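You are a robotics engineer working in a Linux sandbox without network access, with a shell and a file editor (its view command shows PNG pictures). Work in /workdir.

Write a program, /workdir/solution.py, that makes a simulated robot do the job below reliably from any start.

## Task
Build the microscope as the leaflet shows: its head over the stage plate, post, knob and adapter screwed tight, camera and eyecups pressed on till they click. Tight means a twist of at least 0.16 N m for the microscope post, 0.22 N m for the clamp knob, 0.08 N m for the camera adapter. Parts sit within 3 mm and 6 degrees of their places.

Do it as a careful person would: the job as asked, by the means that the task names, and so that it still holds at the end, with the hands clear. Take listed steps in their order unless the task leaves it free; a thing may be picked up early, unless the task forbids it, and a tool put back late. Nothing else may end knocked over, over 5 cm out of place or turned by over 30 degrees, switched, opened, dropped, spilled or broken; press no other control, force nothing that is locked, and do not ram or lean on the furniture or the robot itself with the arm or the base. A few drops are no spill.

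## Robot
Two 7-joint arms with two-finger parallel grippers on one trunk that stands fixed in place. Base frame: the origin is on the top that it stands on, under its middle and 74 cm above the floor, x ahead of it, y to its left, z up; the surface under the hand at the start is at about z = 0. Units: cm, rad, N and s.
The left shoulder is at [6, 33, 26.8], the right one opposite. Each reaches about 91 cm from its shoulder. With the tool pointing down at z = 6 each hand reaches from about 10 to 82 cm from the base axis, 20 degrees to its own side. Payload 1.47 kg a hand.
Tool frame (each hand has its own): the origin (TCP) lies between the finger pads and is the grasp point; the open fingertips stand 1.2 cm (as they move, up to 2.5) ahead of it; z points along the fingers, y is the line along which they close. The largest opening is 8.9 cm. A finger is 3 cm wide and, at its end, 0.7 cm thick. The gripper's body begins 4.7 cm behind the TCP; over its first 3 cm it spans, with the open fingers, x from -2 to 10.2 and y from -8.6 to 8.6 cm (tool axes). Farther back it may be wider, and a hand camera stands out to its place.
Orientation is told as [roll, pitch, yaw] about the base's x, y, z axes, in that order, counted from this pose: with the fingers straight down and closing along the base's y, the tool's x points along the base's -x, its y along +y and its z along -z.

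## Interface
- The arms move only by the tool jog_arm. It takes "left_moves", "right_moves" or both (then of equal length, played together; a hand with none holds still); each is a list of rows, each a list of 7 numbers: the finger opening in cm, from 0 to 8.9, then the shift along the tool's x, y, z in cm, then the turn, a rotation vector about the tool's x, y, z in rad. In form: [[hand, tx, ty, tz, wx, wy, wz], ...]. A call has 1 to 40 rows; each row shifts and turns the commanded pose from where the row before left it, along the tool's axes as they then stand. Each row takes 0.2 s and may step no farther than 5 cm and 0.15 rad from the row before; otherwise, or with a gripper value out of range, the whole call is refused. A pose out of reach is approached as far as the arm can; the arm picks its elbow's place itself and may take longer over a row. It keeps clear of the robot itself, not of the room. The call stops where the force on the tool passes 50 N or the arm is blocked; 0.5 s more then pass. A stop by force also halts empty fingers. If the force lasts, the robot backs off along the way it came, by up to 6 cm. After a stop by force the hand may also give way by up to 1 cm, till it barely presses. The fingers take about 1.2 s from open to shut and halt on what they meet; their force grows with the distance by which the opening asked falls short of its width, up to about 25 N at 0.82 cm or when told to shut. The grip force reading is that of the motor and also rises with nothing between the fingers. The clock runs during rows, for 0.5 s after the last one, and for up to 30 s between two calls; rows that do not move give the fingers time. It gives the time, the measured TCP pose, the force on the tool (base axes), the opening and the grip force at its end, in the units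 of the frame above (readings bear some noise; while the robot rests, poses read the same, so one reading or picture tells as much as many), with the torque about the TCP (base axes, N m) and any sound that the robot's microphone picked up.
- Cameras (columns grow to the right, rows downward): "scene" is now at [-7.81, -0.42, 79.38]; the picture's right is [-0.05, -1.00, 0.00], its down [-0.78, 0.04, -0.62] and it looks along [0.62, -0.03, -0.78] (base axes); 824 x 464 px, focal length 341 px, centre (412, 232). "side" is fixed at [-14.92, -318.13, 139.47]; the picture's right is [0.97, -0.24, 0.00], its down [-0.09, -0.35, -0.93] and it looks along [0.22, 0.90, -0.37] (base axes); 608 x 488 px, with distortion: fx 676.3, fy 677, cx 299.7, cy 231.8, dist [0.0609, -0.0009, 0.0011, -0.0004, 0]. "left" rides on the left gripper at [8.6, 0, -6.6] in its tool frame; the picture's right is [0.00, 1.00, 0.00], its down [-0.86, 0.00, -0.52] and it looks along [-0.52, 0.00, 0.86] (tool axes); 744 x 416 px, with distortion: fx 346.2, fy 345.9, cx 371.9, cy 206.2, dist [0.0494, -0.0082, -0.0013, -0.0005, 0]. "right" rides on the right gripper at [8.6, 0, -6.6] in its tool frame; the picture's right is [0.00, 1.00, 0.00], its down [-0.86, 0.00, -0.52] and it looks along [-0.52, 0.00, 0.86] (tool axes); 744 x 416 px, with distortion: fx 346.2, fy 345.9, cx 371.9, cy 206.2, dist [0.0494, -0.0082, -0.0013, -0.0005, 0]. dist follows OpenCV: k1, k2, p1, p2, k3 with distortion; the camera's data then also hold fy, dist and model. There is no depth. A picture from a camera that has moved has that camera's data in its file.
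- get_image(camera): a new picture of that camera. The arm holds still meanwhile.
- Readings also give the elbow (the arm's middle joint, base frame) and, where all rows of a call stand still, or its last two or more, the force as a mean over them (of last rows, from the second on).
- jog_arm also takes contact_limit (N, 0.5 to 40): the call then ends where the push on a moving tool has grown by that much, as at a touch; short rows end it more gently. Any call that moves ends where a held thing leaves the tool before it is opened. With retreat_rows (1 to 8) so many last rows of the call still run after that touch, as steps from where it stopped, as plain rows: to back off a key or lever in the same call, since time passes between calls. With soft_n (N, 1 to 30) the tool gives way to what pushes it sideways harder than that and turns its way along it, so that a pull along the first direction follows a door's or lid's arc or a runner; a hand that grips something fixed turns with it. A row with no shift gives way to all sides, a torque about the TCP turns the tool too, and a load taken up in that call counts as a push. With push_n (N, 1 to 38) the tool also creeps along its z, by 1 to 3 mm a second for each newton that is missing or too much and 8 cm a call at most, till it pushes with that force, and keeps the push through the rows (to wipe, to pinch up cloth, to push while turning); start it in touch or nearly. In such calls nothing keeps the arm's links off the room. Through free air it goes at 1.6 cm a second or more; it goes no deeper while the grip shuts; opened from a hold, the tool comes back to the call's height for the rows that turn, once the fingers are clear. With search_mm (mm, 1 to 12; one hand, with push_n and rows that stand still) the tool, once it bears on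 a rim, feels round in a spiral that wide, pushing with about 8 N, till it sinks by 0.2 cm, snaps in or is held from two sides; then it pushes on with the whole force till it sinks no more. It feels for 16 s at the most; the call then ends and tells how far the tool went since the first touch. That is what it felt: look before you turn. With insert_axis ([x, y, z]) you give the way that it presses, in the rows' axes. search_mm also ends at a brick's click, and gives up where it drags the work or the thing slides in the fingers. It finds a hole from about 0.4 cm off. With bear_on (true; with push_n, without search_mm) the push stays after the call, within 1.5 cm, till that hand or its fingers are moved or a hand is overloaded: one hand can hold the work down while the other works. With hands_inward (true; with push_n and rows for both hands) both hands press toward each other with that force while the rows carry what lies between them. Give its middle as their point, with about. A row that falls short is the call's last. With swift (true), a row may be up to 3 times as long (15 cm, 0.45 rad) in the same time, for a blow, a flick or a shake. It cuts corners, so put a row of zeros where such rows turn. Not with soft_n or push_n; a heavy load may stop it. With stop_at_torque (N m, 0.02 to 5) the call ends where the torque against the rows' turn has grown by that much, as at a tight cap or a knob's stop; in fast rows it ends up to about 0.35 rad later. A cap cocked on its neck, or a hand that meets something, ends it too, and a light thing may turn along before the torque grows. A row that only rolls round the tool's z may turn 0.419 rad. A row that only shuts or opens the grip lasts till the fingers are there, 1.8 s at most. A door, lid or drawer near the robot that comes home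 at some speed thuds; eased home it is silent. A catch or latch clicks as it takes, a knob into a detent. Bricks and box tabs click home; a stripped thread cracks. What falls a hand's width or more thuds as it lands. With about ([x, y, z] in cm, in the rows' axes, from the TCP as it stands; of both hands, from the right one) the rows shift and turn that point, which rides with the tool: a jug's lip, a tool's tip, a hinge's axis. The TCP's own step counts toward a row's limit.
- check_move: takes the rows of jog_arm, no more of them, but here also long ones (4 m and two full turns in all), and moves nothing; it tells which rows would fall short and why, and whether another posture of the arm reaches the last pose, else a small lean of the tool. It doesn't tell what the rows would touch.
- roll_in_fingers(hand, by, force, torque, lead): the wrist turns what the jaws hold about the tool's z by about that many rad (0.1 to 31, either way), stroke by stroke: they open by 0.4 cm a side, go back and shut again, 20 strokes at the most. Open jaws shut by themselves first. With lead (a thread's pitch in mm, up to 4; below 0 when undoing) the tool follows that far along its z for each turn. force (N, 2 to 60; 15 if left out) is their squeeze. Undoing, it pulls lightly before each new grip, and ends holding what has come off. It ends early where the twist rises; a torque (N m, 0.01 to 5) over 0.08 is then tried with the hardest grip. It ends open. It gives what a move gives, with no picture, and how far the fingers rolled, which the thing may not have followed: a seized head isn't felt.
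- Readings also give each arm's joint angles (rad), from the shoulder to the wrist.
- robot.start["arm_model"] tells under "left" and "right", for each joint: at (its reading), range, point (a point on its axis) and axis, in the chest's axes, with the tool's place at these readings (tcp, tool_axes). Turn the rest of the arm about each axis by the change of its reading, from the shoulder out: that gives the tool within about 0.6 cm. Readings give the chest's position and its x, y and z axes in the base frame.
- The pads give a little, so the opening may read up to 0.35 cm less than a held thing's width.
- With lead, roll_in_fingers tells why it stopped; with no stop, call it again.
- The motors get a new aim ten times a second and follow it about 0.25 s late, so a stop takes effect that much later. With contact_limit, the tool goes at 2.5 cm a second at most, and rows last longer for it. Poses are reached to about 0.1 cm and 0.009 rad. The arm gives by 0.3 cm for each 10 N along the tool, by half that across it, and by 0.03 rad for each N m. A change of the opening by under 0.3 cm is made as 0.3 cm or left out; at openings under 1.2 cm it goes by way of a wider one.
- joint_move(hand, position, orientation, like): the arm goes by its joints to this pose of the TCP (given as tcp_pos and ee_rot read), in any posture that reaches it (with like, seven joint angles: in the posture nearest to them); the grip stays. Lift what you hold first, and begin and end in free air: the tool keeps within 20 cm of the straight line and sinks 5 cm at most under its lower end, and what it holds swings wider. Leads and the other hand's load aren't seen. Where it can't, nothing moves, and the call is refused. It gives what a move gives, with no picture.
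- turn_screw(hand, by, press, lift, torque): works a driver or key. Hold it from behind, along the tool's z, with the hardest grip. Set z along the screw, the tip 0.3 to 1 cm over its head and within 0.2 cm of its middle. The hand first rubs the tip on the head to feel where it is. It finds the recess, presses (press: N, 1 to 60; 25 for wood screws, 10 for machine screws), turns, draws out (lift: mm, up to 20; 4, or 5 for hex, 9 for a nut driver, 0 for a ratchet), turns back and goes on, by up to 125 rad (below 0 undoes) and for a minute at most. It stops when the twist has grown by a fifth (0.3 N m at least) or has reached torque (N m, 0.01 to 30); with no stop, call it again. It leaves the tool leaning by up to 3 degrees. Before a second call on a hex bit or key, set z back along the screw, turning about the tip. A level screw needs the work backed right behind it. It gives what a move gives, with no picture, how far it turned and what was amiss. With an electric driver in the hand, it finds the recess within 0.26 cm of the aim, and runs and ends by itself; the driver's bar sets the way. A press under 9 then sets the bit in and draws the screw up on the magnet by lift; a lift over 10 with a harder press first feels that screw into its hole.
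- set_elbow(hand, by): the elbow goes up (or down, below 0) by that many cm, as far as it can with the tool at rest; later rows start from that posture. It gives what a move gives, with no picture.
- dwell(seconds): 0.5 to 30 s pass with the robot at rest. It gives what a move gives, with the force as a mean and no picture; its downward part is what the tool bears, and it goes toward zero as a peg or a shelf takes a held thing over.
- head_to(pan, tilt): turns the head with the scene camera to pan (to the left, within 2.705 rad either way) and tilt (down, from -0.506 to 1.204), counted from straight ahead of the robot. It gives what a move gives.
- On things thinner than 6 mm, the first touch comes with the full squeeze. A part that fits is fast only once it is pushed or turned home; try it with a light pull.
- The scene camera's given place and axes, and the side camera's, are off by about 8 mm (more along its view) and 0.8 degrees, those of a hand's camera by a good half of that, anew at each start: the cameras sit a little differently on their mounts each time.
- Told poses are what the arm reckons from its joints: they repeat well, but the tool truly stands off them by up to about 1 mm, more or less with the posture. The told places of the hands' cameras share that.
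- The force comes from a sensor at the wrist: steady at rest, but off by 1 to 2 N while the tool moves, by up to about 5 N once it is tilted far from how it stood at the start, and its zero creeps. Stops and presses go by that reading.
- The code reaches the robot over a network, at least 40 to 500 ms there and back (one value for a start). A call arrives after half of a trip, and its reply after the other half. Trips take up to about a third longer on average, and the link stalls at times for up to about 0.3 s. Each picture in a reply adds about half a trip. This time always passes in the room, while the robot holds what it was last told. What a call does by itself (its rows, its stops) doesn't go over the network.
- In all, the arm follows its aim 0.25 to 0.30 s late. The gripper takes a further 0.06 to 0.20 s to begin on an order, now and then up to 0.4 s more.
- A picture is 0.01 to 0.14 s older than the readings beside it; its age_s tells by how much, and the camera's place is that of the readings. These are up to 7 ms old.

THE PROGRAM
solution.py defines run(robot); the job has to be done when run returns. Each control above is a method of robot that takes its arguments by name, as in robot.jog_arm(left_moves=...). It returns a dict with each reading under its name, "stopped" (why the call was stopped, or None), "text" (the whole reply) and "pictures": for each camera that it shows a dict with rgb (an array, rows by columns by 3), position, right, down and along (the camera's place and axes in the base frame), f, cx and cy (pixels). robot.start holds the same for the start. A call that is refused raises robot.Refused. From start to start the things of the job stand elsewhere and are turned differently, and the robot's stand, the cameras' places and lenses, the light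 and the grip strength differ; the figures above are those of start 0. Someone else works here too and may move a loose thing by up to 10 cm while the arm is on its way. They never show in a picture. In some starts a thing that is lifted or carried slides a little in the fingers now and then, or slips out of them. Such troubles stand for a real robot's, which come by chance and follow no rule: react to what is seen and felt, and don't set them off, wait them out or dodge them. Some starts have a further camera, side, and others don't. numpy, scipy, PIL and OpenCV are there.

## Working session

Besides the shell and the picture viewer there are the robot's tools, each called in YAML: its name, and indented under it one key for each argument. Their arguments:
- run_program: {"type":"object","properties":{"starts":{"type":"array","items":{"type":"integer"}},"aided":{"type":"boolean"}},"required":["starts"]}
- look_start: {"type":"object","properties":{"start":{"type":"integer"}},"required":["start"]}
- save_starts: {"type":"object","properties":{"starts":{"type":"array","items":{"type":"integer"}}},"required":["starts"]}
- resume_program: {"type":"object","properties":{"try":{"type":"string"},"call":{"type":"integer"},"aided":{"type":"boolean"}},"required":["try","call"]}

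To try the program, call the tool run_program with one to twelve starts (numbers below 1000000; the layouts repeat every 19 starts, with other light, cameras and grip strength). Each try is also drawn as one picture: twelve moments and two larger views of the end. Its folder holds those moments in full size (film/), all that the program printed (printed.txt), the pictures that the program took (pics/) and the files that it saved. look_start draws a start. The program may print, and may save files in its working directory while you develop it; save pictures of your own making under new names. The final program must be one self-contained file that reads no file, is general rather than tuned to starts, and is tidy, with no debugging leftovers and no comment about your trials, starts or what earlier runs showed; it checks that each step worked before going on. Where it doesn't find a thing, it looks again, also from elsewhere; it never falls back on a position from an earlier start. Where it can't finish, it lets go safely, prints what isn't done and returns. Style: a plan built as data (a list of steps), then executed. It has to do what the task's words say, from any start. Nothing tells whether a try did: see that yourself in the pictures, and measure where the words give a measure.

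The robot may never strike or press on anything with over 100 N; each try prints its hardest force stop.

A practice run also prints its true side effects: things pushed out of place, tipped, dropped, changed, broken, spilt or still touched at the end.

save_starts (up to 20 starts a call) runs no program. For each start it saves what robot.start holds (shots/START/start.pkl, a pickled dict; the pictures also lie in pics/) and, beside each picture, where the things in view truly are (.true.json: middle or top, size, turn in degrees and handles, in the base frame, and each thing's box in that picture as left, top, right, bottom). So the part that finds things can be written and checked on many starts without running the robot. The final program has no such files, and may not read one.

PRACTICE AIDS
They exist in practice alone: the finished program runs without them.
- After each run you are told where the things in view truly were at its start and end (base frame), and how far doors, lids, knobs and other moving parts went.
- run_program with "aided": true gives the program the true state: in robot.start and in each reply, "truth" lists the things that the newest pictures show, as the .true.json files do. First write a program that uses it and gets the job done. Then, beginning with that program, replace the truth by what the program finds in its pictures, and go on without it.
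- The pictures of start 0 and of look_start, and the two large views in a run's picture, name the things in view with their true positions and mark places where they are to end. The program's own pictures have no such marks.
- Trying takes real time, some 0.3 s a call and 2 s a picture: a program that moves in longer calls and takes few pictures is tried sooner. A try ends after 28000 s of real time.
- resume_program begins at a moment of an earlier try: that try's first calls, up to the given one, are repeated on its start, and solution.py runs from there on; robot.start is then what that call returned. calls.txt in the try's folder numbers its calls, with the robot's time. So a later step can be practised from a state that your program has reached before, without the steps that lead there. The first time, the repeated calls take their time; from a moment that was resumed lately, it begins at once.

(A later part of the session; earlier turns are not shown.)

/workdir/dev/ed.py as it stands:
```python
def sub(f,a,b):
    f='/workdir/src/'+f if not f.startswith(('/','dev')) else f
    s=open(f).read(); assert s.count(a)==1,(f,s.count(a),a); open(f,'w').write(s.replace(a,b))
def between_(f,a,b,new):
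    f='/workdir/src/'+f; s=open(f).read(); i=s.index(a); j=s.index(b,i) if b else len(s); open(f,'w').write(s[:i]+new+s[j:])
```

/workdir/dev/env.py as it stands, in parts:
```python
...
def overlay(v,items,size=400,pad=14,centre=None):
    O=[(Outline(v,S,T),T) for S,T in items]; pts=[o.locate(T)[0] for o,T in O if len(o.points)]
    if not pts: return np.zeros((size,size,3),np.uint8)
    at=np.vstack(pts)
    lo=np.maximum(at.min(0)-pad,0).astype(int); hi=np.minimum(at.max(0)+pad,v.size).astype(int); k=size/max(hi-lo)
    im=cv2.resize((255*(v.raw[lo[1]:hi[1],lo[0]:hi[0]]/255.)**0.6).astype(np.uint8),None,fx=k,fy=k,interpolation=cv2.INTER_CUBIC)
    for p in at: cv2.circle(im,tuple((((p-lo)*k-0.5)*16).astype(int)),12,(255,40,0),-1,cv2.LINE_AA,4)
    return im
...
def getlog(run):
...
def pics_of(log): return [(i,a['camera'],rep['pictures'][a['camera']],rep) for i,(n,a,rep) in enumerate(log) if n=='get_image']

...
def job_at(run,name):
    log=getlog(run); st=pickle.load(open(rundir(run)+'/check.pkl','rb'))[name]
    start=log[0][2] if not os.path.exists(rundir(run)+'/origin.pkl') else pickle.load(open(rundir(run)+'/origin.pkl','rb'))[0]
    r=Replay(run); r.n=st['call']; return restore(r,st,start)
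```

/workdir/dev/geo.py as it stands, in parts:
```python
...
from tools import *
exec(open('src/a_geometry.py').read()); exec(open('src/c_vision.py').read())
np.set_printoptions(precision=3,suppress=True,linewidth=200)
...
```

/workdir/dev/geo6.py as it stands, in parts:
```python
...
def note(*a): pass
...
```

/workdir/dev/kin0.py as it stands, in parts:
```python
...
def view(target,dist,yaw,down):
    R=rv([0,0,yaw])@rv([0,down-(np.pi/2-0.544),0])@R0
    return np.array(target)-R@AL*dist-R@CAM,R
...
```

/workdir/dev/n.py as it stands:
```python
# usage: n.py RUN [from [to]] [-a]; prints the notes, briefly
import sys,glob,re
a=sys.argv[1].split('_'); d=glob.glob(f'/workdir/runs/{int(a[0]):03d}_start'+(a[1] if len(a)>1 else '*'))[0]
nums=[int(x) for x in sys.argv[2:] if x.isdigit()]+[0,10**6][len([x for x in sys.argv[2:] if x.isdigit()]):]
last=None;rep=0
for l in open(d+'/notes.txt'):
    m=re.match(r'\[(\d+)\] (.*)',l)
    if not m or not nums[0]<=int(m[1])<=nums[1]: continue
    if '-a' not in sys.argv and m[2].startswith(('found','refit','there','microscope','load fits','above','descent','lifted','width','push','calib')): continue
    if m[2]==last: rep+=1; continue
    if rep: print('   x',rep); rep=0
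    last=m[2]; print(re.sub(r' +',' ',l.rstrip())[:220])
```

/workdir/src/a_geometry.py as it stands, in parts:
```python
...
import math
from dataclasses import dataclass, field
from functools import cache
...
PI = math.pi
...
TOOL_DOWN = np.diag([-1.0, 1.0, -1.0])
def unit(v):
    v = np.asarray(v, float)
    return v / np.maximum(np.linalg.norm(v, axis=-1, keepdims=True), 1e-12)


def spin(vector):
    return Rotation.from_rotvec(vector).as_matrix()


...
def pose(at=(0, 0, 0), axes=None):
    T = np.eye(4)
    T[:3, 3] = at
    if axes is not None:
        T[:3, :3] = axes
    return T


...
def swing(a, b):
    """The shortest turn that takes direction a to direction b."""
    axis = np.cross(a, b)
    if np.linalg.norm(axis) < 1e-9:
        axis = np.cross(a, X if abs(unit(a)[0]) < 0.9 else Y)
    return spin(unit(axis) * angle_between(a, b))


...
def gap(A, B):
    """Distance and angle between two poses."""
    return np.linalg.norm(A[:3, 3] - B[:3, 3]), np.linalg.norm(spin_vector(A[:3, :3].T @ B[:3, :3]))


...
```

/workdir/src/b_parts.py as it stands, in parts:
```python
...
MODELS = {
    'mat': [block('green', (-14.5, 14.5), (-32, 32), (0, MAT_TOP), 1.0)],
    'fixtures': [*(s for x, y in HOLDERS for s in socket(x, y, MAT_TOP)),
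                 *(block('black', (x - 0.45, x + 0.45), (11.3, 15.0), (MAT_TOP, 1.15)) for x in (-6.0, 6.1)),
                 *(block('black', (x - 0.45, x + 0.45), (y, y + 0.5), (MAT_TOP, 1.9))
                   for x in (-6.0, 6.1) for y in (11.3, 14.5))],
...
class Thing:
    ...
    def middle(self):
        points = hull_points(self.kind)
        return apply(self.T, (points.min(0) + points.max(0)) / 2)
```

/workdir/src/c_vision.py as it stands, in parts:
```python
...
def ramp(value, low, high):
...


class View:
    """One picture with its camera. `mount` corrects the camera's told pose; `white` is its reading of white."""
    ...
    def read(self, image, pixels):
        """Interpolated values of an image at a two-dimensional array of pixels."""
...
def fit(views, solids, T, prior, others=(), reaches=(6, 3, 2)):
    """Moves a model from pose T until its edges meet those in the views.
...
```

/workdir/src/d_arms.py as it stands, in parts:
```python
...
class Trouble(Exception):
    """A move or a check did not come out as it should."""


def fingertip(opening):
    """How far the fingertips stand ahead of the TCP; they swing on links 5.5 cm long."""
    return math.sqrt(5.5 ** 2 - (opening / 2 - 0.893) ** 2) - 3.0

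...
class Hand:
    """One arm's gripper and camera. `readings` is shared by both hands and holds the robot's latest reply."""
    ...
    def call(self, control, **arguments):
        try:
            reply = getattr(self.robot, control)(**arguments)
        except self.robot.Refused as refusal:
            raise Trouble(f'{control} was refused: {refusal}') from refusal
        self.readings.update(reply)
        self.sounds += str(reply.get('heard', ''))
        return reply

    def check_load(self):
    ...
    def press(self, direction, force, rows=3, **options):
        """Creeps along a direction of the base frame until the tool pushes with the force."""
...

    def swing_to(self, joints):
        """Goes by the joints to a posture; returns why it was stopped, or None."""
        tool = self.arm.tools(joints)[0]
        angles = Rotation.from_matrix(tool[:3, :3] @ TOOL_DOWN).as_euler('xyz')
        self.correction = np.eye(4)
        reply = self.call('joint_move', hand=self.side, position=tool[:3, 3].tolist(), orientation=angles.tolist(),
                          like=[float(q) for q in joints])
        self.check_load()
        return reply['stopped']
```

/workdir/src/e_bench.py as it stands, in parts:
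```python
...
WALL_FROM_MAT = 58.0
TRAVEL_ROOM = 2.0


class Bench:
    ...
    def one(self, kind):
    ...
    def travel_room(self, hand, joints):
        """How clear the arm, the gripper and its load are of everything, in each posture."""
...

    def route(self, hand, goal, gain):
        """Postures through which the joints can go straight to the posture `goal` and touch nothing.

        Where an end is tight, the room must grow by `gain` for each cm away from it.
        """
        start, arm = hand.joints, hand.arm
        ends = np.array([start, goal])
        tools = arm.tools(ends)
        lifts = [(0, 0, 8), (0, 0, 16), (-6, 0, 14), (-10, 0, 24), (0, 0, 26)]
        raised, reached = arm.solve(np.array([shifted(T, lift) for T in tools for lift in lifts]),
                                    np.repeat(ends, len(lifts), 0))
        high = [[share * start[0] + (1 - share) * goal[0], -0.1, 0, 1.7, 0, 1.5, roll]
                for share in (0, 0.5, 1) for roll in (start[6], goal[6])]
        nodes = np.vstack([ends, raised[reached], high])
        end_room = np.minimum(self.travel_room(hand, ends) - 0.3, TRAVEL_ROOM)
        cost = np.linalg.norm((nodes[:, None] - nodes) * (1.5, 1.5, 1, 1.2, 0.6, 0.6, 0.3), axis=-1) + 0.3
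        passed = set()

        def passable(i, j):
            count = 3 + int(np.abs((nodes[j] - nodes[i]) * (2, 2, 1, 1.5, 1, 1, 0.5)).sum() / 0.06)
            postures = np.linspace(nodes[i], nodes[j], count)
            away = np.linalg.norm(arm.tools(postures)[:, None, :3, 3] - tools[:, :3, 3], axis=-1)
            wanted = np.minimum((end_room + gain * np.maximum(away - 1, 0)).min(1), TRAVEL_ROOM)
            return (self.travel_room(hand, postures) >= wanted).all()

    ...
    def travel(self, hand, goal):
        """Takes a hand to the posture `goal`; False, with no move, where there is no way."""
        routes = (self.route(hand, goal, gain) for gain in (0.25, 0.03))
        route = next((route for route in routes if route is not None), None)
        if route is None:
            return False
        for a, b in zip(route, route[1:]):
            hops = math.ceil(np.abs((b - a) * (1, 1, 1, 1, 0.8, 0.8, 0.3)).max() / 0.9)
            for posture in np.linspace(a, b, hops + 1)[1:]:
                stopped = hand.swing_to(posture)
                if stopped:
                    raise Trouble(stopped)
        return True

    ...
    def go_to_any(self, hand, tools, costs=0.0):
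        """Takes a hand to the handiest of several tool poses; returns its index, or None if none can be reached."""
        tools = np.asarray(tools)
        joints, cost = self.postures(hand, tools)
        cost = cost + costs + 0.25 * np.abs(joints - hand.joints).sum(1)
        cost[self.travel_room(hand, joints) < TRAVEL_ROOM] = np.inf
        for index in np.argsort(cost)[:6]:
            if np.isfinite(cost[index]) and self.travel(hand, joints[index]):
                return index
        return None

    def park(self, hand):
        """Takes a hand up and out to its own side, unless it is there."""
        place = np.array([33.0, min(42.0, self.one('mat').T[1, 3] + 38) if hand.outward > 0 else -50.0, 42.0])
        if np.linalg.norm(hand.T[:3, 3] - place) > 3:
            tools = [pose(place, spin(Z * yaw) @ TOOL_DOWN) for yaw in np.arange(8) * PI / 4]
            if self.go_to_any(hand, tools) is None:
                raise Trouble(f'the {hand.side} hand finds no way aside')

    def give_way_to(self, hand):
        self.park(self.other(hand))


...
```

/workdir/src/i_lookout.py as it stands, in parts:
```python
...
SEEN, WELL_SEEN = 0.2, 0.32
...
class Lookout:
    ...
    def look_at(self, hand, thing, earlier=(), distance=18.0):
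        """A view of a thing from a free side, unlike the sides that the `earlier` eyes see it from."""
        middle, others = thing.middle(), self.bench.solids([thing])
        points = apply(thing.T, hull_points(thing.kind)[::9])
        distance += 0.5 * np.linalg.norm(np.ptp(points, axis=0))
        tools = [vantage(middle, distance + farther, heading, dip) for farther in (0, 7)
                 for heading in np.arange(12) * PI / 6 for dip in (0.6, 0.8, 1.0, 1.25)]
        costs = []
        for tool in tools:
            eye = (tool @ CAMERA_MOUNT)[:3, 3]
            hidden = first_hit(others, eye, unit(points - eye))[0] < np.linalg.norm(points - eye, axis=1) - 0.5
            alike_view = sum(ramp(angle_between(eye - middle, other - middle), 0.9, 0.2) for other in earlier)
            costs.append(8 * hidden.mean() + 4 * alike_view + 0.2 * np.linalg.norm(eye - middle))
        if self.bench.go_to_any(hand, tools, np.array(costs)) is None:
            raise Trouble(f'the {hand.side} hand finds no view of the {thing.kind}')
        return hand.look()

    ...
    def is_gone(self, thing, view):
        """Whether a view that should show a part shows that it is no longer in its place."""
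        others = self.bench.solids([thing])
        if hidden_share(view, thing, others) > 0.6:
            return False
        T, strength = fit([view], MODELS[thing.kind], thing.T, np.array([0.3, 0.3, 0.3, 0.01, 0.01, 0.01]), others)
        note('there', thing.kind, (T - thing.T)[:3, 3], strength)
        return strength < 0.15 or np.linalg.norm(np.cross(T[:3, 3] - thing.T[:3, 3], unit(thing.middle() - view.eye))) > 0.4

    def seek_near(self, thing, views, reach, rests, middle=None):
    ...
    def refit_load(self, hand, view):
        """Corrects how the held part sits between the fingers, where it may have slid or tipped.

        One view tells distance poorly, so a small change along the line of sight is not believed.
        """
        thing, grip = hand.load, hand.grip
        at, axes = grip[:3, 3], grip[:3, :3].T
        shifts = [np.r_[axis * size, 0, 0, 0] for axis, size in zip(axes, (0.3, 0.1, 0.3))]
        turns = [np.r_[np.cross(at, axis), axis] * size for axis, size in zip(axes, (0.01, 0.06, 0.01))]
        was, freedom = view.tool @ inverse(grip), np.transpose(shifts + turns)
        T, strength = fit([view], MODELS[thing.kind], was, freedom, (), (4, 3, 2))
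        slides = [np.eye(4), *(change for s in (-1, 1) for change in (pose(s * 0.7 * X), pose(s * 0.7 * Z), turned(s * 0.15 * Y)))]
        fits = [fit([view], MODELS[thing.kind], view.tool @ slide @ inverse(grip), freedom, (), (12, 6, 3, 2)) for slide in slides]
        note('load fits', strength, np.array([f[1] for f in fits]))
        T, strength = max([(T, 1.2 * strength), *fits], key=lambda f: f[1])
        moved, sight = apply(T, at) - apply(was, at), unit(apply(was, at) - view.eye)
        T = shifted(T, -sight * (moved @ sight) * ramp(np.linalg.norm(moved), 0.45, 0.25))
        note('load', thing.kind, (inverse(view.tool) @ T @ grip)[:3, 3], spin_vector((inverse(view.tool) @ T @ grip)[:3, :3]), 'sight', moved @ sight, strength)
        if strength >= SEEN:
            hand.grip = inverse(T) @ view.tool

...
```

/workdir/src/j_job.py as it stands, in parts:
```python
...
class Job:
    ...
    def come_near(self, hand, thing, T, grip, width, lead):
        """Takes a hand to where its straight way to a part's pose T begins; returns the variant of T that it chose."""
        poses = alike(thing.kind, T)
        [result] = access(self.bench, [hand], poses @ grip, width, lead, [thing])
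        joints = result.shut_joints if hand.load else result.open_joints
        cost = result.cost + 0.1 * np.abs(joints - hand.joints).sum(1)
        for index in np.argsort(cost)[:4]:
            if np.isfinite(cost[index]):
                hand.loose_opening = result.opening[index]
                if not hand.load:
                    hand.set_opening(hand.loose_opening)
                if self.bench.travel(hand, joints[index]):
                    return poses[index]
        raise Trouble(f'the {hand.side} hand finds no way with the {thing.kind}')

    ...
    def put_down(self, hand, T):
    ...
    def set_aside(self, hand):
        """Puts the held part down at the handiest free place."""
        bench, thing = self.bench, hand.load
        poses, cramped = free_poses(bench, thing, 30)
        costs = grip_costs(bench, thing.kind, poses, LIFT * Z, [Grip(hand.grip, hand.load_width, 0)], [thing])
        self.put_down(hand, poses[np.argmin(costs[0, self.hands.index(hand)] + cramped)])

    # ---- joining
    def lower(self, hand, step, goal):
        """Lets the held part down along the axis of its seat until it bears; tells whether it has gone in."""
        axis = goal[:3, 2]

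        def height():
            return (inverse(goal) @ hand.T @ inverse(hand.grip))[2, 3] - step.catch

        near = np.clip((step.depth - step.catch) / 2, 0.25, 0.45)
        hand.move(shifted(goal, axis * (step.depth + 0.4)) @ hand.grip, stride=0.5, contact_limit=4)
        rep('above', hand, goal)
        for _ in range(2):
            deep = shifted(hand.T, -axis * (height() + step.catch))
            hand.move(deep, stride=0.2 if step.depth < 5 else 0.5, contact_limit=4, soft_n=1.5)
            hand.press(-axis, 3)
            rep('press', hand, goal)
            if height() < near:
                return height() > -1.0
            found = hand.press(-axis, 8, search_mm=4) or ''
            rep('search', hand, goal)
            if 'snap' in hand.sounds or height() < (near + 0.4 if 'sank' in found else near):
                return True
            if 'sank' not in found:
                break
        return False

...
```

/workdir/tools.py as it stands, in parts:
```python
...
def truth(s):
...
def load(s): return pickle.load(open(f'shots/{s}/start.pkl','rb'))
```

```bash
cd /workdir; cat > dev/t12.py <<'E'
from env import *
import collections
c=collections.Counter(); neg=[]
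for d in sorted(glob.glob('runs/*/log.pkl')):
    L=pickle.load(open(d,'rb'))
    prev=None
    for e in L:
        if not isinstance(e,tuple) or len(e)!=3: continue
        n,a,r=e
        if n=='joint_move':
            c[(d if isinstance(r,str) else 'ok', r if isinstance(r,str) else r['stopped'])]+=1
            if not isinstance(r,str) and 'like' in a:
                q=np.array(r[a['hand']+'_joint angles']); 
                if a['like'][5]<0.25 or np.abs(q-a['like']).max()>0.08: neg.append((d[5:16],np.round(a['like'],2),np.round(q,2)))
print(c)
for n in neg[:40]: print(*n)
print(getlog('19_38')[0][2]['arm_model']['left']['range'])
E
python3 dev/t12.py; python3 dev/n.py 19_38 196 400 | cut -c1-200 | head -20
```

```text
Counter({('ok', None): 829, ('runs/019_start38/log.pkl', 'it found no way there; nothing moved'): 28})
006_start0/ [-0.05 -0.07  0.    1.99  0.29  1.25 -1.72] [ 0.16 -0.07 -0.2   1.99  0.27  1.25 -1.7 ]
006_start0/ [ 0.5   0.09 -0.01  1.55 -0.1   1.6   0.11] [ 0.42  0.09  0.08  1.56 -0.1   1.6   0.11]
006_start0/ [ 0.39  0.22  0.04  1.67 -0.1   1.38 -0.33] [ 0.32  0.22  0.12  1.67 -0.12  1.38 -0.32]
007_start20 [ 0.43  0.02  0.    2.18 -0.18  0.71  0.55] [ 0.35  0.02  0.09  2.18 -0.18  0.7   0.56]
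007_start20 [ 0.33  0.1   0.    2.04  0.32  0.94 -1.42] [ 0.22  0.1   0.12  2.03  0.3   0.94 -1.41]
007_start20 [-0.18 -0.01  0.    1.92  0.28  1.3  -1.83] [-0.06 -0.01 -0.12  1.92  0.28  1.3  -1.83]
007_start21 [ 0.61  0.27  0.    1.82  0.28  0.91 -1.12] [ 0.53  0.27  0.09  1.82  0.26  0.9  -1.1 ]
007_start21 [ 0.27  0.11  0.03  1.81 -0.11  1.33 -0.45] [ 0.19  0.11  0.12  1.81 -0.13  1.33 -0.44]
007_start21 [ 0.05 -0.09  0.    2.01  0.29  1.22 -1.62] [ 0.19 -0.09 -0.14  2.02  0.28  1.21 -1.62]
007_start22 [ 0.29  0.14  0.02  1.78 -0.11  1.33 -0.44] [ 0.2   0.13  0.12  1.78 -0.13  1.33 -0.43]
007_start22 [ 0.04 -0.07  0.    2.    0.29  1.22 -1.63] [ 0.19 -0.08 -0.15  2.    0.28  1.22 -1.62]
007_start23 [ 0.07 -0.    0.    1.92  0.29  1.22 -1.6 ] [ 0.2  -0.   -0.13  1.92  0.29  1.21 -1.6 ]
007_start24 [ 0.   -0.06  0.    1.98  0.29  1.23 -1.66] [ 0.15 -0.06 -0.14  1.98  0.28  1.23 -1.66]
007_start24 [ 0.49  0.09 -0.01  1.56 -0.1   1.6   0.09] [ 0.39  0.09  0.09  1.56 -0.1   1.6   0.1 ]
007_start24 [ 0.28  0.    0.    1.93  0.29  1.15 -1.4 ] [ 0.4   0.   -0.11  1.93  0.29  1.15 -1.4 ]
007_start24 [ 0.32  0.03  0.    1.86 -0.27  1.34  1.96] [ 0.23  0.03  0.09  1.86 -0.27  1.35  1.96]
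007_start25 [ 0.58  0.23  0.    1.89  0.29  0.9  -1.15] [ 0.5   0.22  0.09  1.89  0.27  0.89 -1.14]
007_start25 [ 0.1  -0.1   0.    2.03  0.29  1.2  -1.58] [ 0.22 -0.11 -0.12  2.04  0.28  1.19 -1.57]
007_start26 [ 0.31  0.04  0.    1.85 -0.27  1.35  1.96] [ 0.21  0.04  0.1   1.85 -0.27  1.34  1.96]
007_start26 [ 0.52  0.23  0.    1.87  0.3   0.92 -1.22] [ 0.44  0.23  0.09  1.88  0.27  0.91 -1.2 ]
007_start26 [ 0.05 -0.04  0.    1.96  0.29  1.22 -1.62] [ 0.15 -0.04 -0.1   1.96  0.29  1.22 -1.62]
007_start27 [ 0.52  0.14  0.    2.02 -0.2   0.75  0.65] [ 0.42  0.14  0.11  2.02 -0.22  0.76  0.66]
007_start27 [ 0.03  0.01  0.    1.9   0.29  1.23 -1.64] [ 0.11  0.01 -0.09  1.91  0.3   1.23 -1.64]
007_start27 [ 0.1   0.02  0.    1.88 -0.28  1.28  1.76] [ 0.02  0.02  0.08  1.88 -0.29  1.28  1.77]
007_start27 [ 0.44  0.1   0.    1.53 -0.1   1.61  0.06] [ 0.35  0.1   0.09  1.52 -0.11  1.61  0.07]
007_start27 [ 0.25  0.06  0.    1.86  0.29  1.17 -1.42] [ 0.36  0.06 -0.1   1.86  0.29  1.17 -1.42]
007_start27 [ 0.28  0.08  0.    1.8  -0.27  1.34  1.93] [ 0.2   0.08  0.09  1.8  -0.28  1.34  1.93]
007_start28 [ 0.69  0.06  0.    2.11 -0.25  0.77  0.85] [ 0.58  0.06  0.11  2.12 -0.26  0.77  0.85]
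007_start28 [ 0.12 -0.08  0.01  2.04 -0.11  1.26 -0.47] [ 0.23 -0.09 -0.09  2.04 -0.12  1.26 -0.46]
007_start30 [ 0.25 -0.03  0.    1.96  0.29  1.16 -1.44] [ 0.34 -0.03 -0.09  1.96  0.28  1.15 -1.43]
007_start30 [ 0.29  0.13  0.02  1.79 -0.12  1.33 -0.45] [ 0.2   0.13  0.11  1.78 -0.12  1.33 -0.44]
007_start30 [ 0.05 -0.07  0.    2.    0.29  1.22 -1.62] [ 0.18 -0.07 -0.12  2.    0.28  1.21 -1.61]
008_start32 [ 0.4   0.11  0.    2.03  0.32  0.92 -1.35] [ 0.3   0.11  0.11  2.03  0.3   0.92 -1.34]
008_start32 [-0.02 -0.07  0.    1.99  0.29  1.24 -1.69] [ 0.07 -0.07 -0.09  2.    0.28  1.24 -1.68]
008_start32 [ 0.51  0.1  -0.01  1.54 -0.1   1.6   0.12] [ 0.42  0.1   0.09  1.53 -0.11  1.61  0.12]
008_start32 [ 0.31 -0.    0.    1.94  0.29  1.14 -1.37] [ 0.4  -0.01 -0.1   1.94  0.29  1.13 -1.37]
008_start32 [ 0.34  0.02  0.    1.87 -0.26  1.35  1.98] [ 0.24  0.03  0.1   1.86 -0.27  1.35  1.99]
008_start33 [ 0.19 -0.06  0.    1.99  0.29  1.17 -1.48] [ 0.32 -0.06 -0.11  2.    0.28  1.16 -1.48]
008_start33 [ 0.57  0.23  0.    1.88  0.29  0.9  -1.17] [ 0.49  0.23  0.09  1.88  0.27  0.9  -1.15]
008_start33 [ 0.11 -0.08  0.    2.01  0.29  1.2  -1.57] [ 0.21 -0.09 -0.1   2.01  0.28  1.19 -1.56]
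[[-3.05433, 3.05433], [-2.02458, 2.05949], [-3.05433, 3.05433], [-0.05236, 3.15905], [-3.05433, 3.05433], [-1.65806, 3.10669], [-3.05433, 3.05433]]
[196] TROUBLE joint_move was refused: it found no way there; nothing moved None ['', '']
```

```bash
cd /workdir; cat > dev/t12.py <<'E'
from env import *
for d in sorted(glob.glob('runs/*/log.pkl')):
    L=pickle.load(open(d,'rb'))
    for e in L:
        if not isinstance(e,tuple) or len(e)!=3: continue
        n,a,r=e
        if n=='joint_move' and 'like' in a and a['like'][5]<0.45 and not isinstance(r,str): print(d[5:16],np.round(a['like'],2),np.round(r[a['hand']+'_joint angles'],2))
L=getlog('19_38')
print({tuple(np.round(a['like'],2)) for n,a,r in L if isinstance(r,str)})
E
python3 dev/t12.py; grep -n "" runs/019_start38/calls.txt | sed -n '194,200p' | cut -c1-200
cat > solution.py <<'E'
import numpy as np
E
python3 - <<'E'
import glob
s='\n\n'.join(open(f).read() for f in sorted(glob.glob('/workdir/src/*.py')))
import pickle,base64,zlib
st=pickle.load(open('/workdir/runs/019_start38/log.pkl','rb'))[0][2]
blob=base64.b64encode(zlib.compress(pickle.dumps({k:v for k,v in st.items() if k!='pictures'}))).decode()
s+=f'''
import pickle,base64,zlib
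np.set_printoptions(precision=2,suppress=True)
def run(robot):
    class R:
        def __getattr__(s,n): return getattr(robot,n)
    r=R(); r.start=pickle.loads(zlib.decompress(base64.b64decode({blob!r})))
    rd=dict(r.start); rd.update(robot.start); h=Hand(r,'left',rd)
    h.opening=0
    q0=h.joints; qh=np.array([0.45,0.2,0,2.43,-0.39,-0.1,-0.97])
    def go(q):
        try: h.swing_to(np.array(q)); print('ok',np.array(q),h.joints,h.readings['t']); return True
        except Trouble as t: print('no',np.array(q),str(t)[20:]); return False
    for share in (0.6,0.75,0.85,0.92,1.0,1.15,1.3,1.6):
        if go(q0+share*(qh-q0)): go(q0)
    go(q0+0.7*(qh-q0)); go(q0+1.0*(qh-q0)); go(q0+1.3*(qh-q0))
'''
open('/workdir/solution.py','w').write(s)
E
```

```text
015_start23 [ 0.14  0.32  0.    2.64 -0.15 -0.61  0.03] [ 0.11  0.31  0.03  2.64 -0.14 -0.6   0.02]
015_start23 [ 0.17  0.3   0.02  2.35 -0.1  -0.02  0.15] [ 0.21  0.3  -0.02  2.35 -0.04 -0.02  0.1 ]
015_start23 [ 0.12  0.3  -0.01  2.36  0.06  0.03  1.01] [ 0.13  0.3  -0.02  2.36  0.04  0.03  1.03]
015_start23 [ 0.12  0.32  0.    2.64 -0.19 -0.61  0.07] [ 0.12  0.32  0.    2.64 -0.19 -0.61  0.07]
015_start23 [ 0.18  0.31  0.    2.35 -0.12 -0.03  0.17] [ 0.17  0.32  0.01  2.35 -0.07 -0.03  0.11]
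015_start23 [ 0.13  0.3  -0.01  2.35  0.07  0.03  1.01] [ 0.13  0.3  -0.02  2.35  0.05  0.03  1.03]
015_start23 [ 0.13  0.33  0.    2.64 -0.17 -0.63  0.05] [ 0.16  0.33 -0.02  2.64 -0.17 -0.63  0.06]
015_start23 [ 0.19  0.32 -0.01  2.35 -0.13 -0.04  0.17] [ 0.21  0.32 -0.02  2.35 -0.09 -0.04  0.14]
015_start23 [ 0.12  0.3  -0.01  2.35  0.05  0.03  1.02] [ 0.12  0.3  -0.01  2.35  0.03  0.03  1.04]
015_start23 [ 0.12  0.33  0.    2.64 -0.19 -0.63  0.07] [ 0.16  0.33 -0.04  2.64 -0.21 -0.62  0.09]
015_start23 [ 0.18  0.32 -0.    2.35 -0.12 -0.04  0.16] [ 0.2   0.32 -0.01  2.35 -0.07 -0.04  0.12]
015_start23 [ 0.12  0.31 -0.01  2.35  0.06  0.02  1.01] [0.1  0.31 0.   2.35 0.02 0.02 1.04]
015_start23 [ 0.12  0.34  0.    2.64 -0.18 -0.65  0.06] [ 0.14  0.33 -0.01  2.64 -0.19 -0.64  0.07]
015_start23 [ 0.19  0.32 -0.01  2.35 -0.12 -0.04  0.17] [ 0.18  0.32  0.    2.35 -0.09 -0.04  0.14]
015_start23 [ 0.12  0.31 -0.02  2.35  0.07  0.03  1.01] [ 0.12  0.31 -0.01  2.35  0.03  0.02  1.04]
015_start23 [ 0.13  0.33  0.    2.64 -0.18 -0.64  0.06] [ 0.13  0.34  0.    2.64 -0.17 -0.65  0.05]
019_start38 [ 0.38 -0.13  0.    2.54 -1.13  0.25 -1.72] [ 0.35 -0.13  0.02  2.55 -1.11  0.24 -1.74]
019_start38 [ 0.36  0.12  0.    2.45 -1.76  0.22 -1.09] [ 0.31  0.12  0.05  2.45 -1.75  0.22 -1.1 ]
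{(np.float64(0.45), np.float64(0.2), np.float64(-0.0), np.float64(2.43), np.float64(-0.39), np.float64(-0.1), np.float64(-0.97))}
194:194 425.9 s jog_arm
195:195 428.7 s jog_arm
196:196 431.2 s jog_arm
197:197 434.9 s jog_arm
198:198 438.6 s jog_arm
199:199 442.2 s jog_arm
200:200 446.0 s jog_arm
```

resume_program:
  try: "019_start38"
  call: 195

```text
start 38: the program ran to its end; ended at 452 s after 15 calls; force stops 0; side effects: ms post is still touched; picture: runs/020_start38/film.png
truly, at the start (base frame, cm): stage plate middle [67.4, 12.9, 0.9], turned -157.0 degrees; spot lamp middle [68.2, -27.0, 0.9], turned -13.0 degrees; spot lamp middle [60.7, -39.5, 1.2], turned 28.0 degrees; spacer sleeve middle [59.1, -22.6, 6.2], turned -30.0 degrees; focus arm middle [45.9, -23.5, 3.7], turned 90.0 degrees; microscope head middle [44.5, -36.9, 6.6], turned -65.0 degrees; eyepiece middle [40.3, 10.8, 3.2], turned -22.0 degrees; eyepiece middle [46.2, 10.5, 3.2], turned 128.0 degrees; microscope post middle [51.3, 5.1, 2.4], turned 90.0 degrees; clamp knob middle [68.4, 24.2, 1.0], turned 25.0 degrees; eyecup middle [54.7, 11.5, 1.5], turned 90.0 degrees; eyecup middle [60.2, 12.1, 1.5], turned 13.0 degrees; camera adapter middle [48.1, 18.5, 2.6], turned -3.0 degrees; microscope camera middle [52.1, 30.3, 1.9], turned 86.0 degrees; microscope leaflet middle [25.8, -18.7, 13.3], turned 90.0 degrees; microscope base middle [51.5, -8.0, 2.2], turned 90.0 degrees
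truly, at the end (base frame, cm): stage plate middle [52.1, -8.0, 2.7], turned 172.0 degrees; spot lamp middle [52.1, -12.9, 6.1], turned 90.0 degrees; spot lamp middle [52.1, -3.0, 6.1], turned -90.0 degrees; spacer sleeve middle [59.1, -22.7, 6.2], turned -32.0 degrees; focus arm middle [45.9, -23.5, 3.7], turned 90.0 degrees; microscope head middle [44.5, -36.9, 6.6], turned -65.0 degrees; eyepiece middle [40.3, 10.8, 3.2], turned -22.0 degrees; eyepiece middle [46.2, 10.5, 3.2], turned 128.0 degrees; microscope post middle [55.8, 8.2, 13.8], turned -130.0 degrees; clamp knob middle [68.4, 24.2, 1.0], turned 25.0 degrees; eyecup middle [54.7, 11.5, 1.5], turned 90.0 degrees; eyecup middle [60.2, 12.1, 1.5], turned 13.0 degrees; camera adapter middle [48.1, 18.5, 2.6], turned -3.0 degrees; microscope camera middle [52.1, 30.3, 1.9], turned 86.0 degrees; microscope base middle [51.5, -8.0, 2.2], turned 90.0 degrees; work tray middle [51.5, -8.0, 1.1], turned 90.0 degrees
ok [ 0.55  0.25 -0.    2.3  -0.51  0.22 -1.37] [ 0.55  0.25  0.    2.3  -0.51  0.22 -1.37] 430.4
ok [ 0.69  0.32 -0.01  2.11 -0.7   0.69 -1.96] [ 0.68  0.32  0.01  2.11 -0.7   0.7  -1.96] 432.1
ok [ 0.51  0.23 -0.    2.35 -0.47  0.1  -1.22] [ 0.53  0.23 -0.01  2.35 -0.44  0.1  -1.25] 434.2
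ok [ 0.69  0.32 -0.01  2.11 -0.7   0.69 -1.96] [ 0.67  0.32  0.02  2.11 -0.71  0.7  -1.95] 436.2
ok [ 0.49  0.22 -0.    2.38 -0.44  0.02 -1.12] [ 0.48  0.22  0.    2.38 -0.45  0.03 -1.11] 438.5
ok [ 0.69  0.32 -0.01  2.11 -0.7   0.69 -1.96] [ 0.67  0.32  0.01  2.11 -0.71  0.7  -1.96] 440.8
ok [ 0.47  0.21 -0.    2.4  -0.41 -0.04 -1.05] [ 0.45  0.21  0.01  2.4  -0.44 -0.04 -1.03] 443.2
ok [ 0.69  0.32 -0.01  2.11 -0.7   0.69 -1.96] [ 0.67  0.32  0.02  2.11 -0.72  0.7  -1.96] 445.6
no [ 0.45  0.2   0.    2.43 -0.39 -0.1  -0.97] ed: it found no way there; nothing moved
no [ 0.41  0.18  0.    2.48 -0.34 -0.22 -0.82] ed: it found no way there; nothing moved
no [ 0.38  0.16  0.    2.53 -0.3  -0.34 -0.67] ed: it found no way there; nothing moved
no [ 0.3   0.13  0.    2.62 -0.2  -0.57 -0.37] ed: it found no way there; nothing moved
ok [ 0.52  0.24 -0.    2.33 -0.48  0.14 -1.27] [ 0.52  0.24  0.01  2.33 -0.47  0.14 -1.29] 448.7
ok [ 0.45  0.2   0.    2.43 -0.39 -0.1  -0.97] [ 0.47  0.2  -0.01  2.44 -0.32 -0.11 -1.03] 450.1
ok [ 0.38  0.16  0.    2.53 -0.3  -0.34 -0.67] [ 0.38  0.17 -0.    2.52 -0.31 -0.34 -0.67] 451.4
```

```bash
cd /workdir; cat dev/n.py; python3 dev/n.py 19_38 170 190 -a | cut -c1-200; cat > dev/t12.py <<'E'
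from env import *
job=job_at('19_38','post'); b=job.bench; log=getlog('19_38')
post=b.one('post'); ims=[]
print(post.T, [t for t in truth(0) if 'post' in t['name']])
for i,c,p,rep in pics_of(log):
    if 172<i<191:
        h=b.hands[c=='right']; v=View(p,h.mount,h.white)
        ims.append(overlay(v,[(MODELS['post'],post.T)],600,25))
H=max(i.shape[0] for i in ims); W=max(i.shape[1] for i in ims)
ims=[np.pad(i,((0,H-i.shape[0]),(0,W-i.shape[1]),(0,0))) for i in ims]
while len(ims)%3: ims.append(ims[0]*0)
Image.fromarray(np.vstack([np.hstack(ims[k:k+3]) for k in range(0,len(ims),3)])).save('pics/m1.png')
E
python3 dev/t12.py
```

```text
# usage: n.py RUN [from [to]] [-a]; prints the notes, briefly
import sys,glob,re
a=sys.argv[1].split('_'); d=glob.glob(f'/workdir/runs/{int(a[0]):03d}_start'+(a[1] if len(a)>1 else '*'))[0]
nums=[int(x) for x in sys.argv[2:] if x.isdigit()]+[0,10**6][len([x for x in sys.argv[2:] if x.isdigit()]):]
last=None;rep=0
for l in open(d+'/notes.txt'):
    m=re.match(r'\[(\d+)\] (.*)',l)
    if not m or not nums[0]<=int(m[1])<=nums[1]: continue
    if '-a' not in sys.argv and m[2].startswith(('found','refit','there','microscope','load fits','above','descent','lifted','width','push','calib')): continue
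    if m[2]==last: rep+=1; continue
    if rep: print('   x',rep); rep=0
    last=m[2]; print(re.sub(r' +',' ',l.rstrip())[:220])
[172] microscope [ 0.01 0.03 -0.02] 0.24 0.65
[172] microscope [-0.01 -0. -0.01] 0.04 0.48
[172] seated right lamp [-0.01 0. 0.07] [-0.59 3.01 0.76] 0.55
[172] == post t 366.90
[172] leg post 5.28 right 14 [ 38.05 -48.48 0. ] False
[176] refit post [-0.23 -0.14 0.19] up [-1. -0. -0.01] 0.52
[176] leg post 5.26 right 14 [ 38.05 -48.48 0. ] False
[180] there post [-0.48 0.09 -0.82] 0.51
[180] TROUBLE the post is not where it was None ['', '']
[180] leg post 5.44 left 15 [57.58 20.51 0.7 ] False
[187] refit post [ 0.15 -0.06 0.14] up [ 1. 0. -0.02] 0.48
[187] leg post 5.34 left 15 [57.58 20.51 0.7 ] False
[190] there post [ 0.13 0.06 -0.09] 0.39
[190] refit post [ 0.11 0.06 -0.09] up [ 0.97 0.26 -0.01] 0.39
[[-0.01  0.   -1.   60.42]
 [-0.   -1.   -0.    5.33]
 [-1.   -0.    0.01  2.26]
 [ 0.    0.    0.    1.  ]] [{'name': 'microscope post', 'centre': [51.3, 5.1, 2.4], 'size': [2.5, 2.5, 18.1], 'yaw': 90.0, 'tilt': 90, 'foot_top_z': [1.0, 3.9], 'box': [208, 103, 264, 262]}]
```

View /workdir/pics/m1.png

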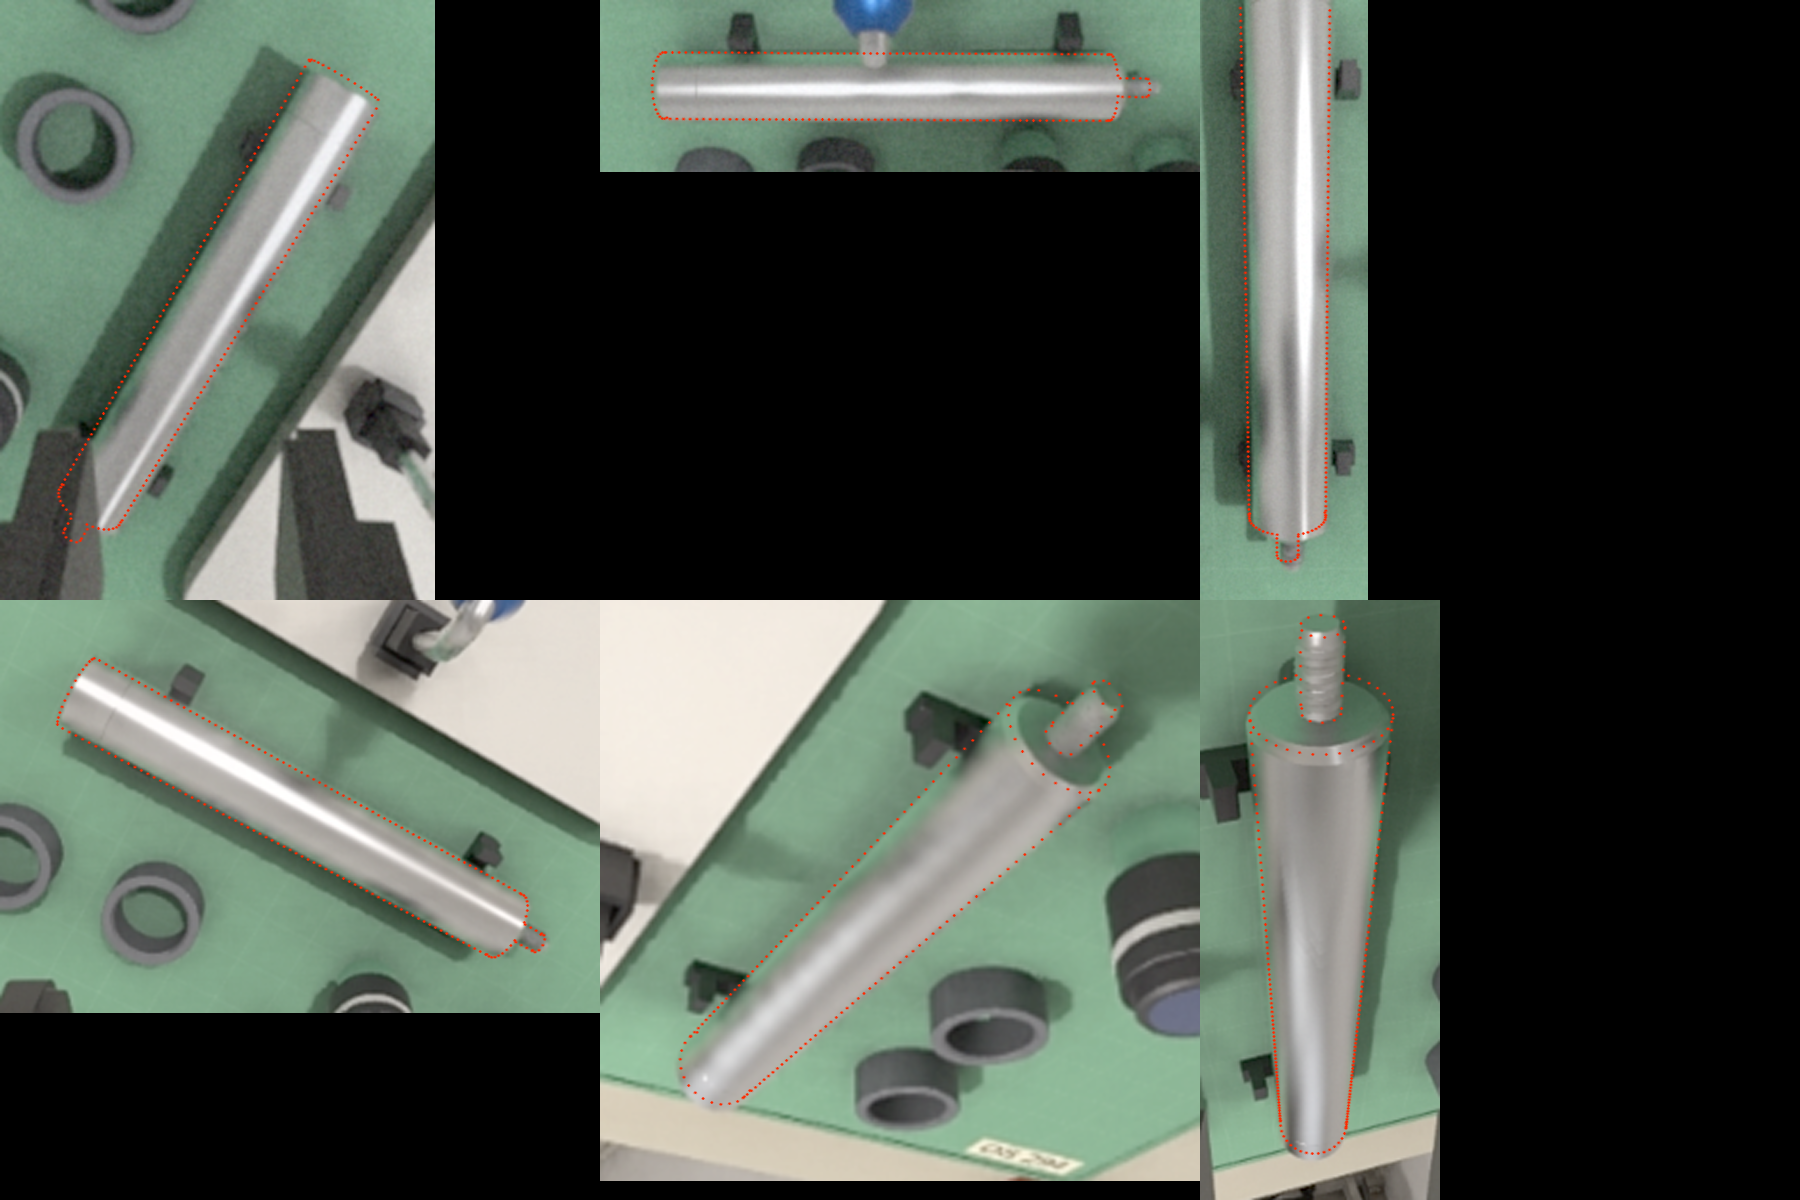

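```bash
cd /workdir; python3 - <<'E'
exec(open('dev/ed.py').read())
sub('d_arms.py','''    """A move or a check did not come out as it should."""
''','''    """A move or a check did not come out as it should."""


class NoWay(Trouble):
    """A hand can't get where it should."""
''')
sub('d_arms.py',"raise Trouble(f'{control} was refused: {refusal}') from refusal","raise NoWay(f'{control} was refused: {refusal}') from refusal")
between_('d_arms.py','    def swing_to(',None,'''    def swing_to(self, joints, splits=3):
        """Goes by the joints to a posture; a swing that is refused is made in two halves."""
        tool = self.arm.tools(joints)[0]
        angles = Rotation.from_matrix(tool[:3, :3] @ TOOL_DOWN).as_euler('xyz')
        self.correction = np.eye(4)
        try:
            stopped = self.call('joint_move', hand=self.side, position=tool[:3, 3].tolist(), orientation=angles.tolist(),
                                like=[float(q) for q in joints])['stopped']
        except NoWay:
            if not splits:
                raise
            for posture in ((self.joints + joints) / 2, joints):
                self.swing_to(posture, splits - 1)
            return
        self.check_load()
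        if stopped:
            raise Trouble(stopped)
''')
sub('e_bench.py',"TRAVEL_ROOM = 2.0\n","TRAVEL_ROOM, LEAST_ROOM = 2.0, 1.05\n")
sub('e_bench.py','''    def route(self, hand, goal, gain):
        """Postures through which the joints can go straight to the posture `goal` and touch nothing.
''','''    def route(self, hand, goal, room, gain):
        """Postures through which the joints can go straight to the posture `goal` with so much room.
''')
sub('e_bench.py',"- 0.3, TRAVEL_ROOM)\n","- 0.3, room)\n")
sub('e_bench.py',".min(1), TRAVEL_ROOM)\n",".min(1), room)\n")
sub('e_bench.py',"routes = (self.route(hand, goal, gain) for gain in (0.25, 0.03))","routes = (self.route(hand, goal, *wish) for wish in ((TRAVEL_ROOM, 0.25), (TRAVEL_ROOM, 0.03), (LEAST_ROOM, 0.03)))")
sub('e_bench.py','''                stopped = hand.swing_to(posture)
                if stopped:
                    raise Trouble(stopped)
''','''                hand.swing_to(posture)
''')
sub('e_bench.py','''        cost = cost + costs + 0.25 * np.abs(joints - hand.joints).sum(1)
        cost[self.travel_room(hand, joints) < TRAVEL_ROOM] = np.inf
''','''        room = self.travel_room(hand, joints)
        cost = cost + costs + 0.25 * np.abs(joints - hand.joints).sum(1) + 8 * ramp(room, TRAVEL_ROOM, LEAST_ROOM)
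        cost[room < LEAST_ROOM] = np.inf
''')
between_('e_bench.py','        place = np.array([33.0','    def give_way_to','''        side = min(42.0, self.one('mat').T[1, 3] + 38) if hand.outward > 0 else -50.0
        places = np.array([(33, side, 42), (38, side - 4 * hand.outward, 46), (30, side - 9 * hand.outward, 48)])
        if np.linalg.norm(hand.T[:3, 3] - places, axis=1).min() > 3:
            tools = [pose(place, spin(Z * yaw) @ TOOL_DOWN) for place in places for yaw in np.arange(8) * PI / 4]
            if self.go_to_any(hand, tools, np.repeat([0, 2, 4], 8)) is None:
                raise NoWay(f'the {hand.side} hand finds no way aside')

''')
sub('i_lookout.py',"raise Trouble(f'the {hand.side} hand finds no view","raise NoWay(f'the {hand.side} hand finds no view")
sub('i_lookout.py','''        T, strength = fit([view], MODELS[thing.kind], thing.T, np.array([0.3, 0.3, 0.3, 0.01, 0.01, 0.01]), others)
        note('there', thing.kind, (T - thing.T)[:3, 3], strength)
        return strength < 0.15 or np.linalg.norm(np.cross(T[:3, 3] - thing.T[:3, 3], unit(thing.middle() - view.eye))) > 0.4
''','''        shifts = thing.T[:3, :3].T @ swing(Z, thing.middle() - view.eye) * (0.3, 0.3, 0.03)
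        T, strength = fit([view], MODELS[thing.kind], thing.T, np.vstack([shifts, np.zeros((3, 3))]), others)
        note('there', thing.kind, (T - thing.T)[:3, 3], strength)
        return strength < 0.15 or gap(T, thing.T)[0] > 0.45
''')
sub('i_lookout.py',"zip(axes, (0.3, 0.1, 0.3))","zip(axes, (0.3, 0.05, 0.3))")
sub('i_lookout.py',"        T, strength = max([(T, 1.2 * strength), *fits], key=lambda f: f[1])\n","        T, strength = max([(T, strength), *(f for f in fits if f[1] > max(strength + 0.1, WELL_SEEN))], key=lambda f: f[1])\n")
sub('j_job.py',"raise Trouble(f'the {hand.side} hand finds no way with","raise NoWay(f'the {hand.side} hand finds no way with")
sub('j_job.py','''        self.put_down(hand, poses[np.argmin(costs[0, self.hands.index(hand)] + cramped)])
''','''        for T in poses[np.argsort(costs[0, self.hands.index(hand)] + cramped)[:8]]:
            with suppress(NoWay):
                return self.put_down(hand, T)
        raise NoWay(f'there is no place for the {thing.kind}')
''')
sub('a_geometry.py',"from dataclasses","from contextlib import suppress\nfrom dataclasses")
sub('j_job.py','''            found = hand.press(-axis, 8, search_mm=4) or ''
            rep('search', hand, goal)
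            if 'snap' in hand.sounds or height() < (near + 0.4 if 'sank' in found else near):
                return True
            if 'sank' not in found:
                break
''','''            before = height()
            sank = 'sank' in (hand.press(-axis, 8, search_mm=4) or '') or height() < before - 0.5
            rep('search', hand, goal)
            if 'snap' in hand.sounds or height() < near + 0.4 * sank:
                return True
            if not sank:
                break
''')
E
python3 build.py rec
```

```text
(no output)
```

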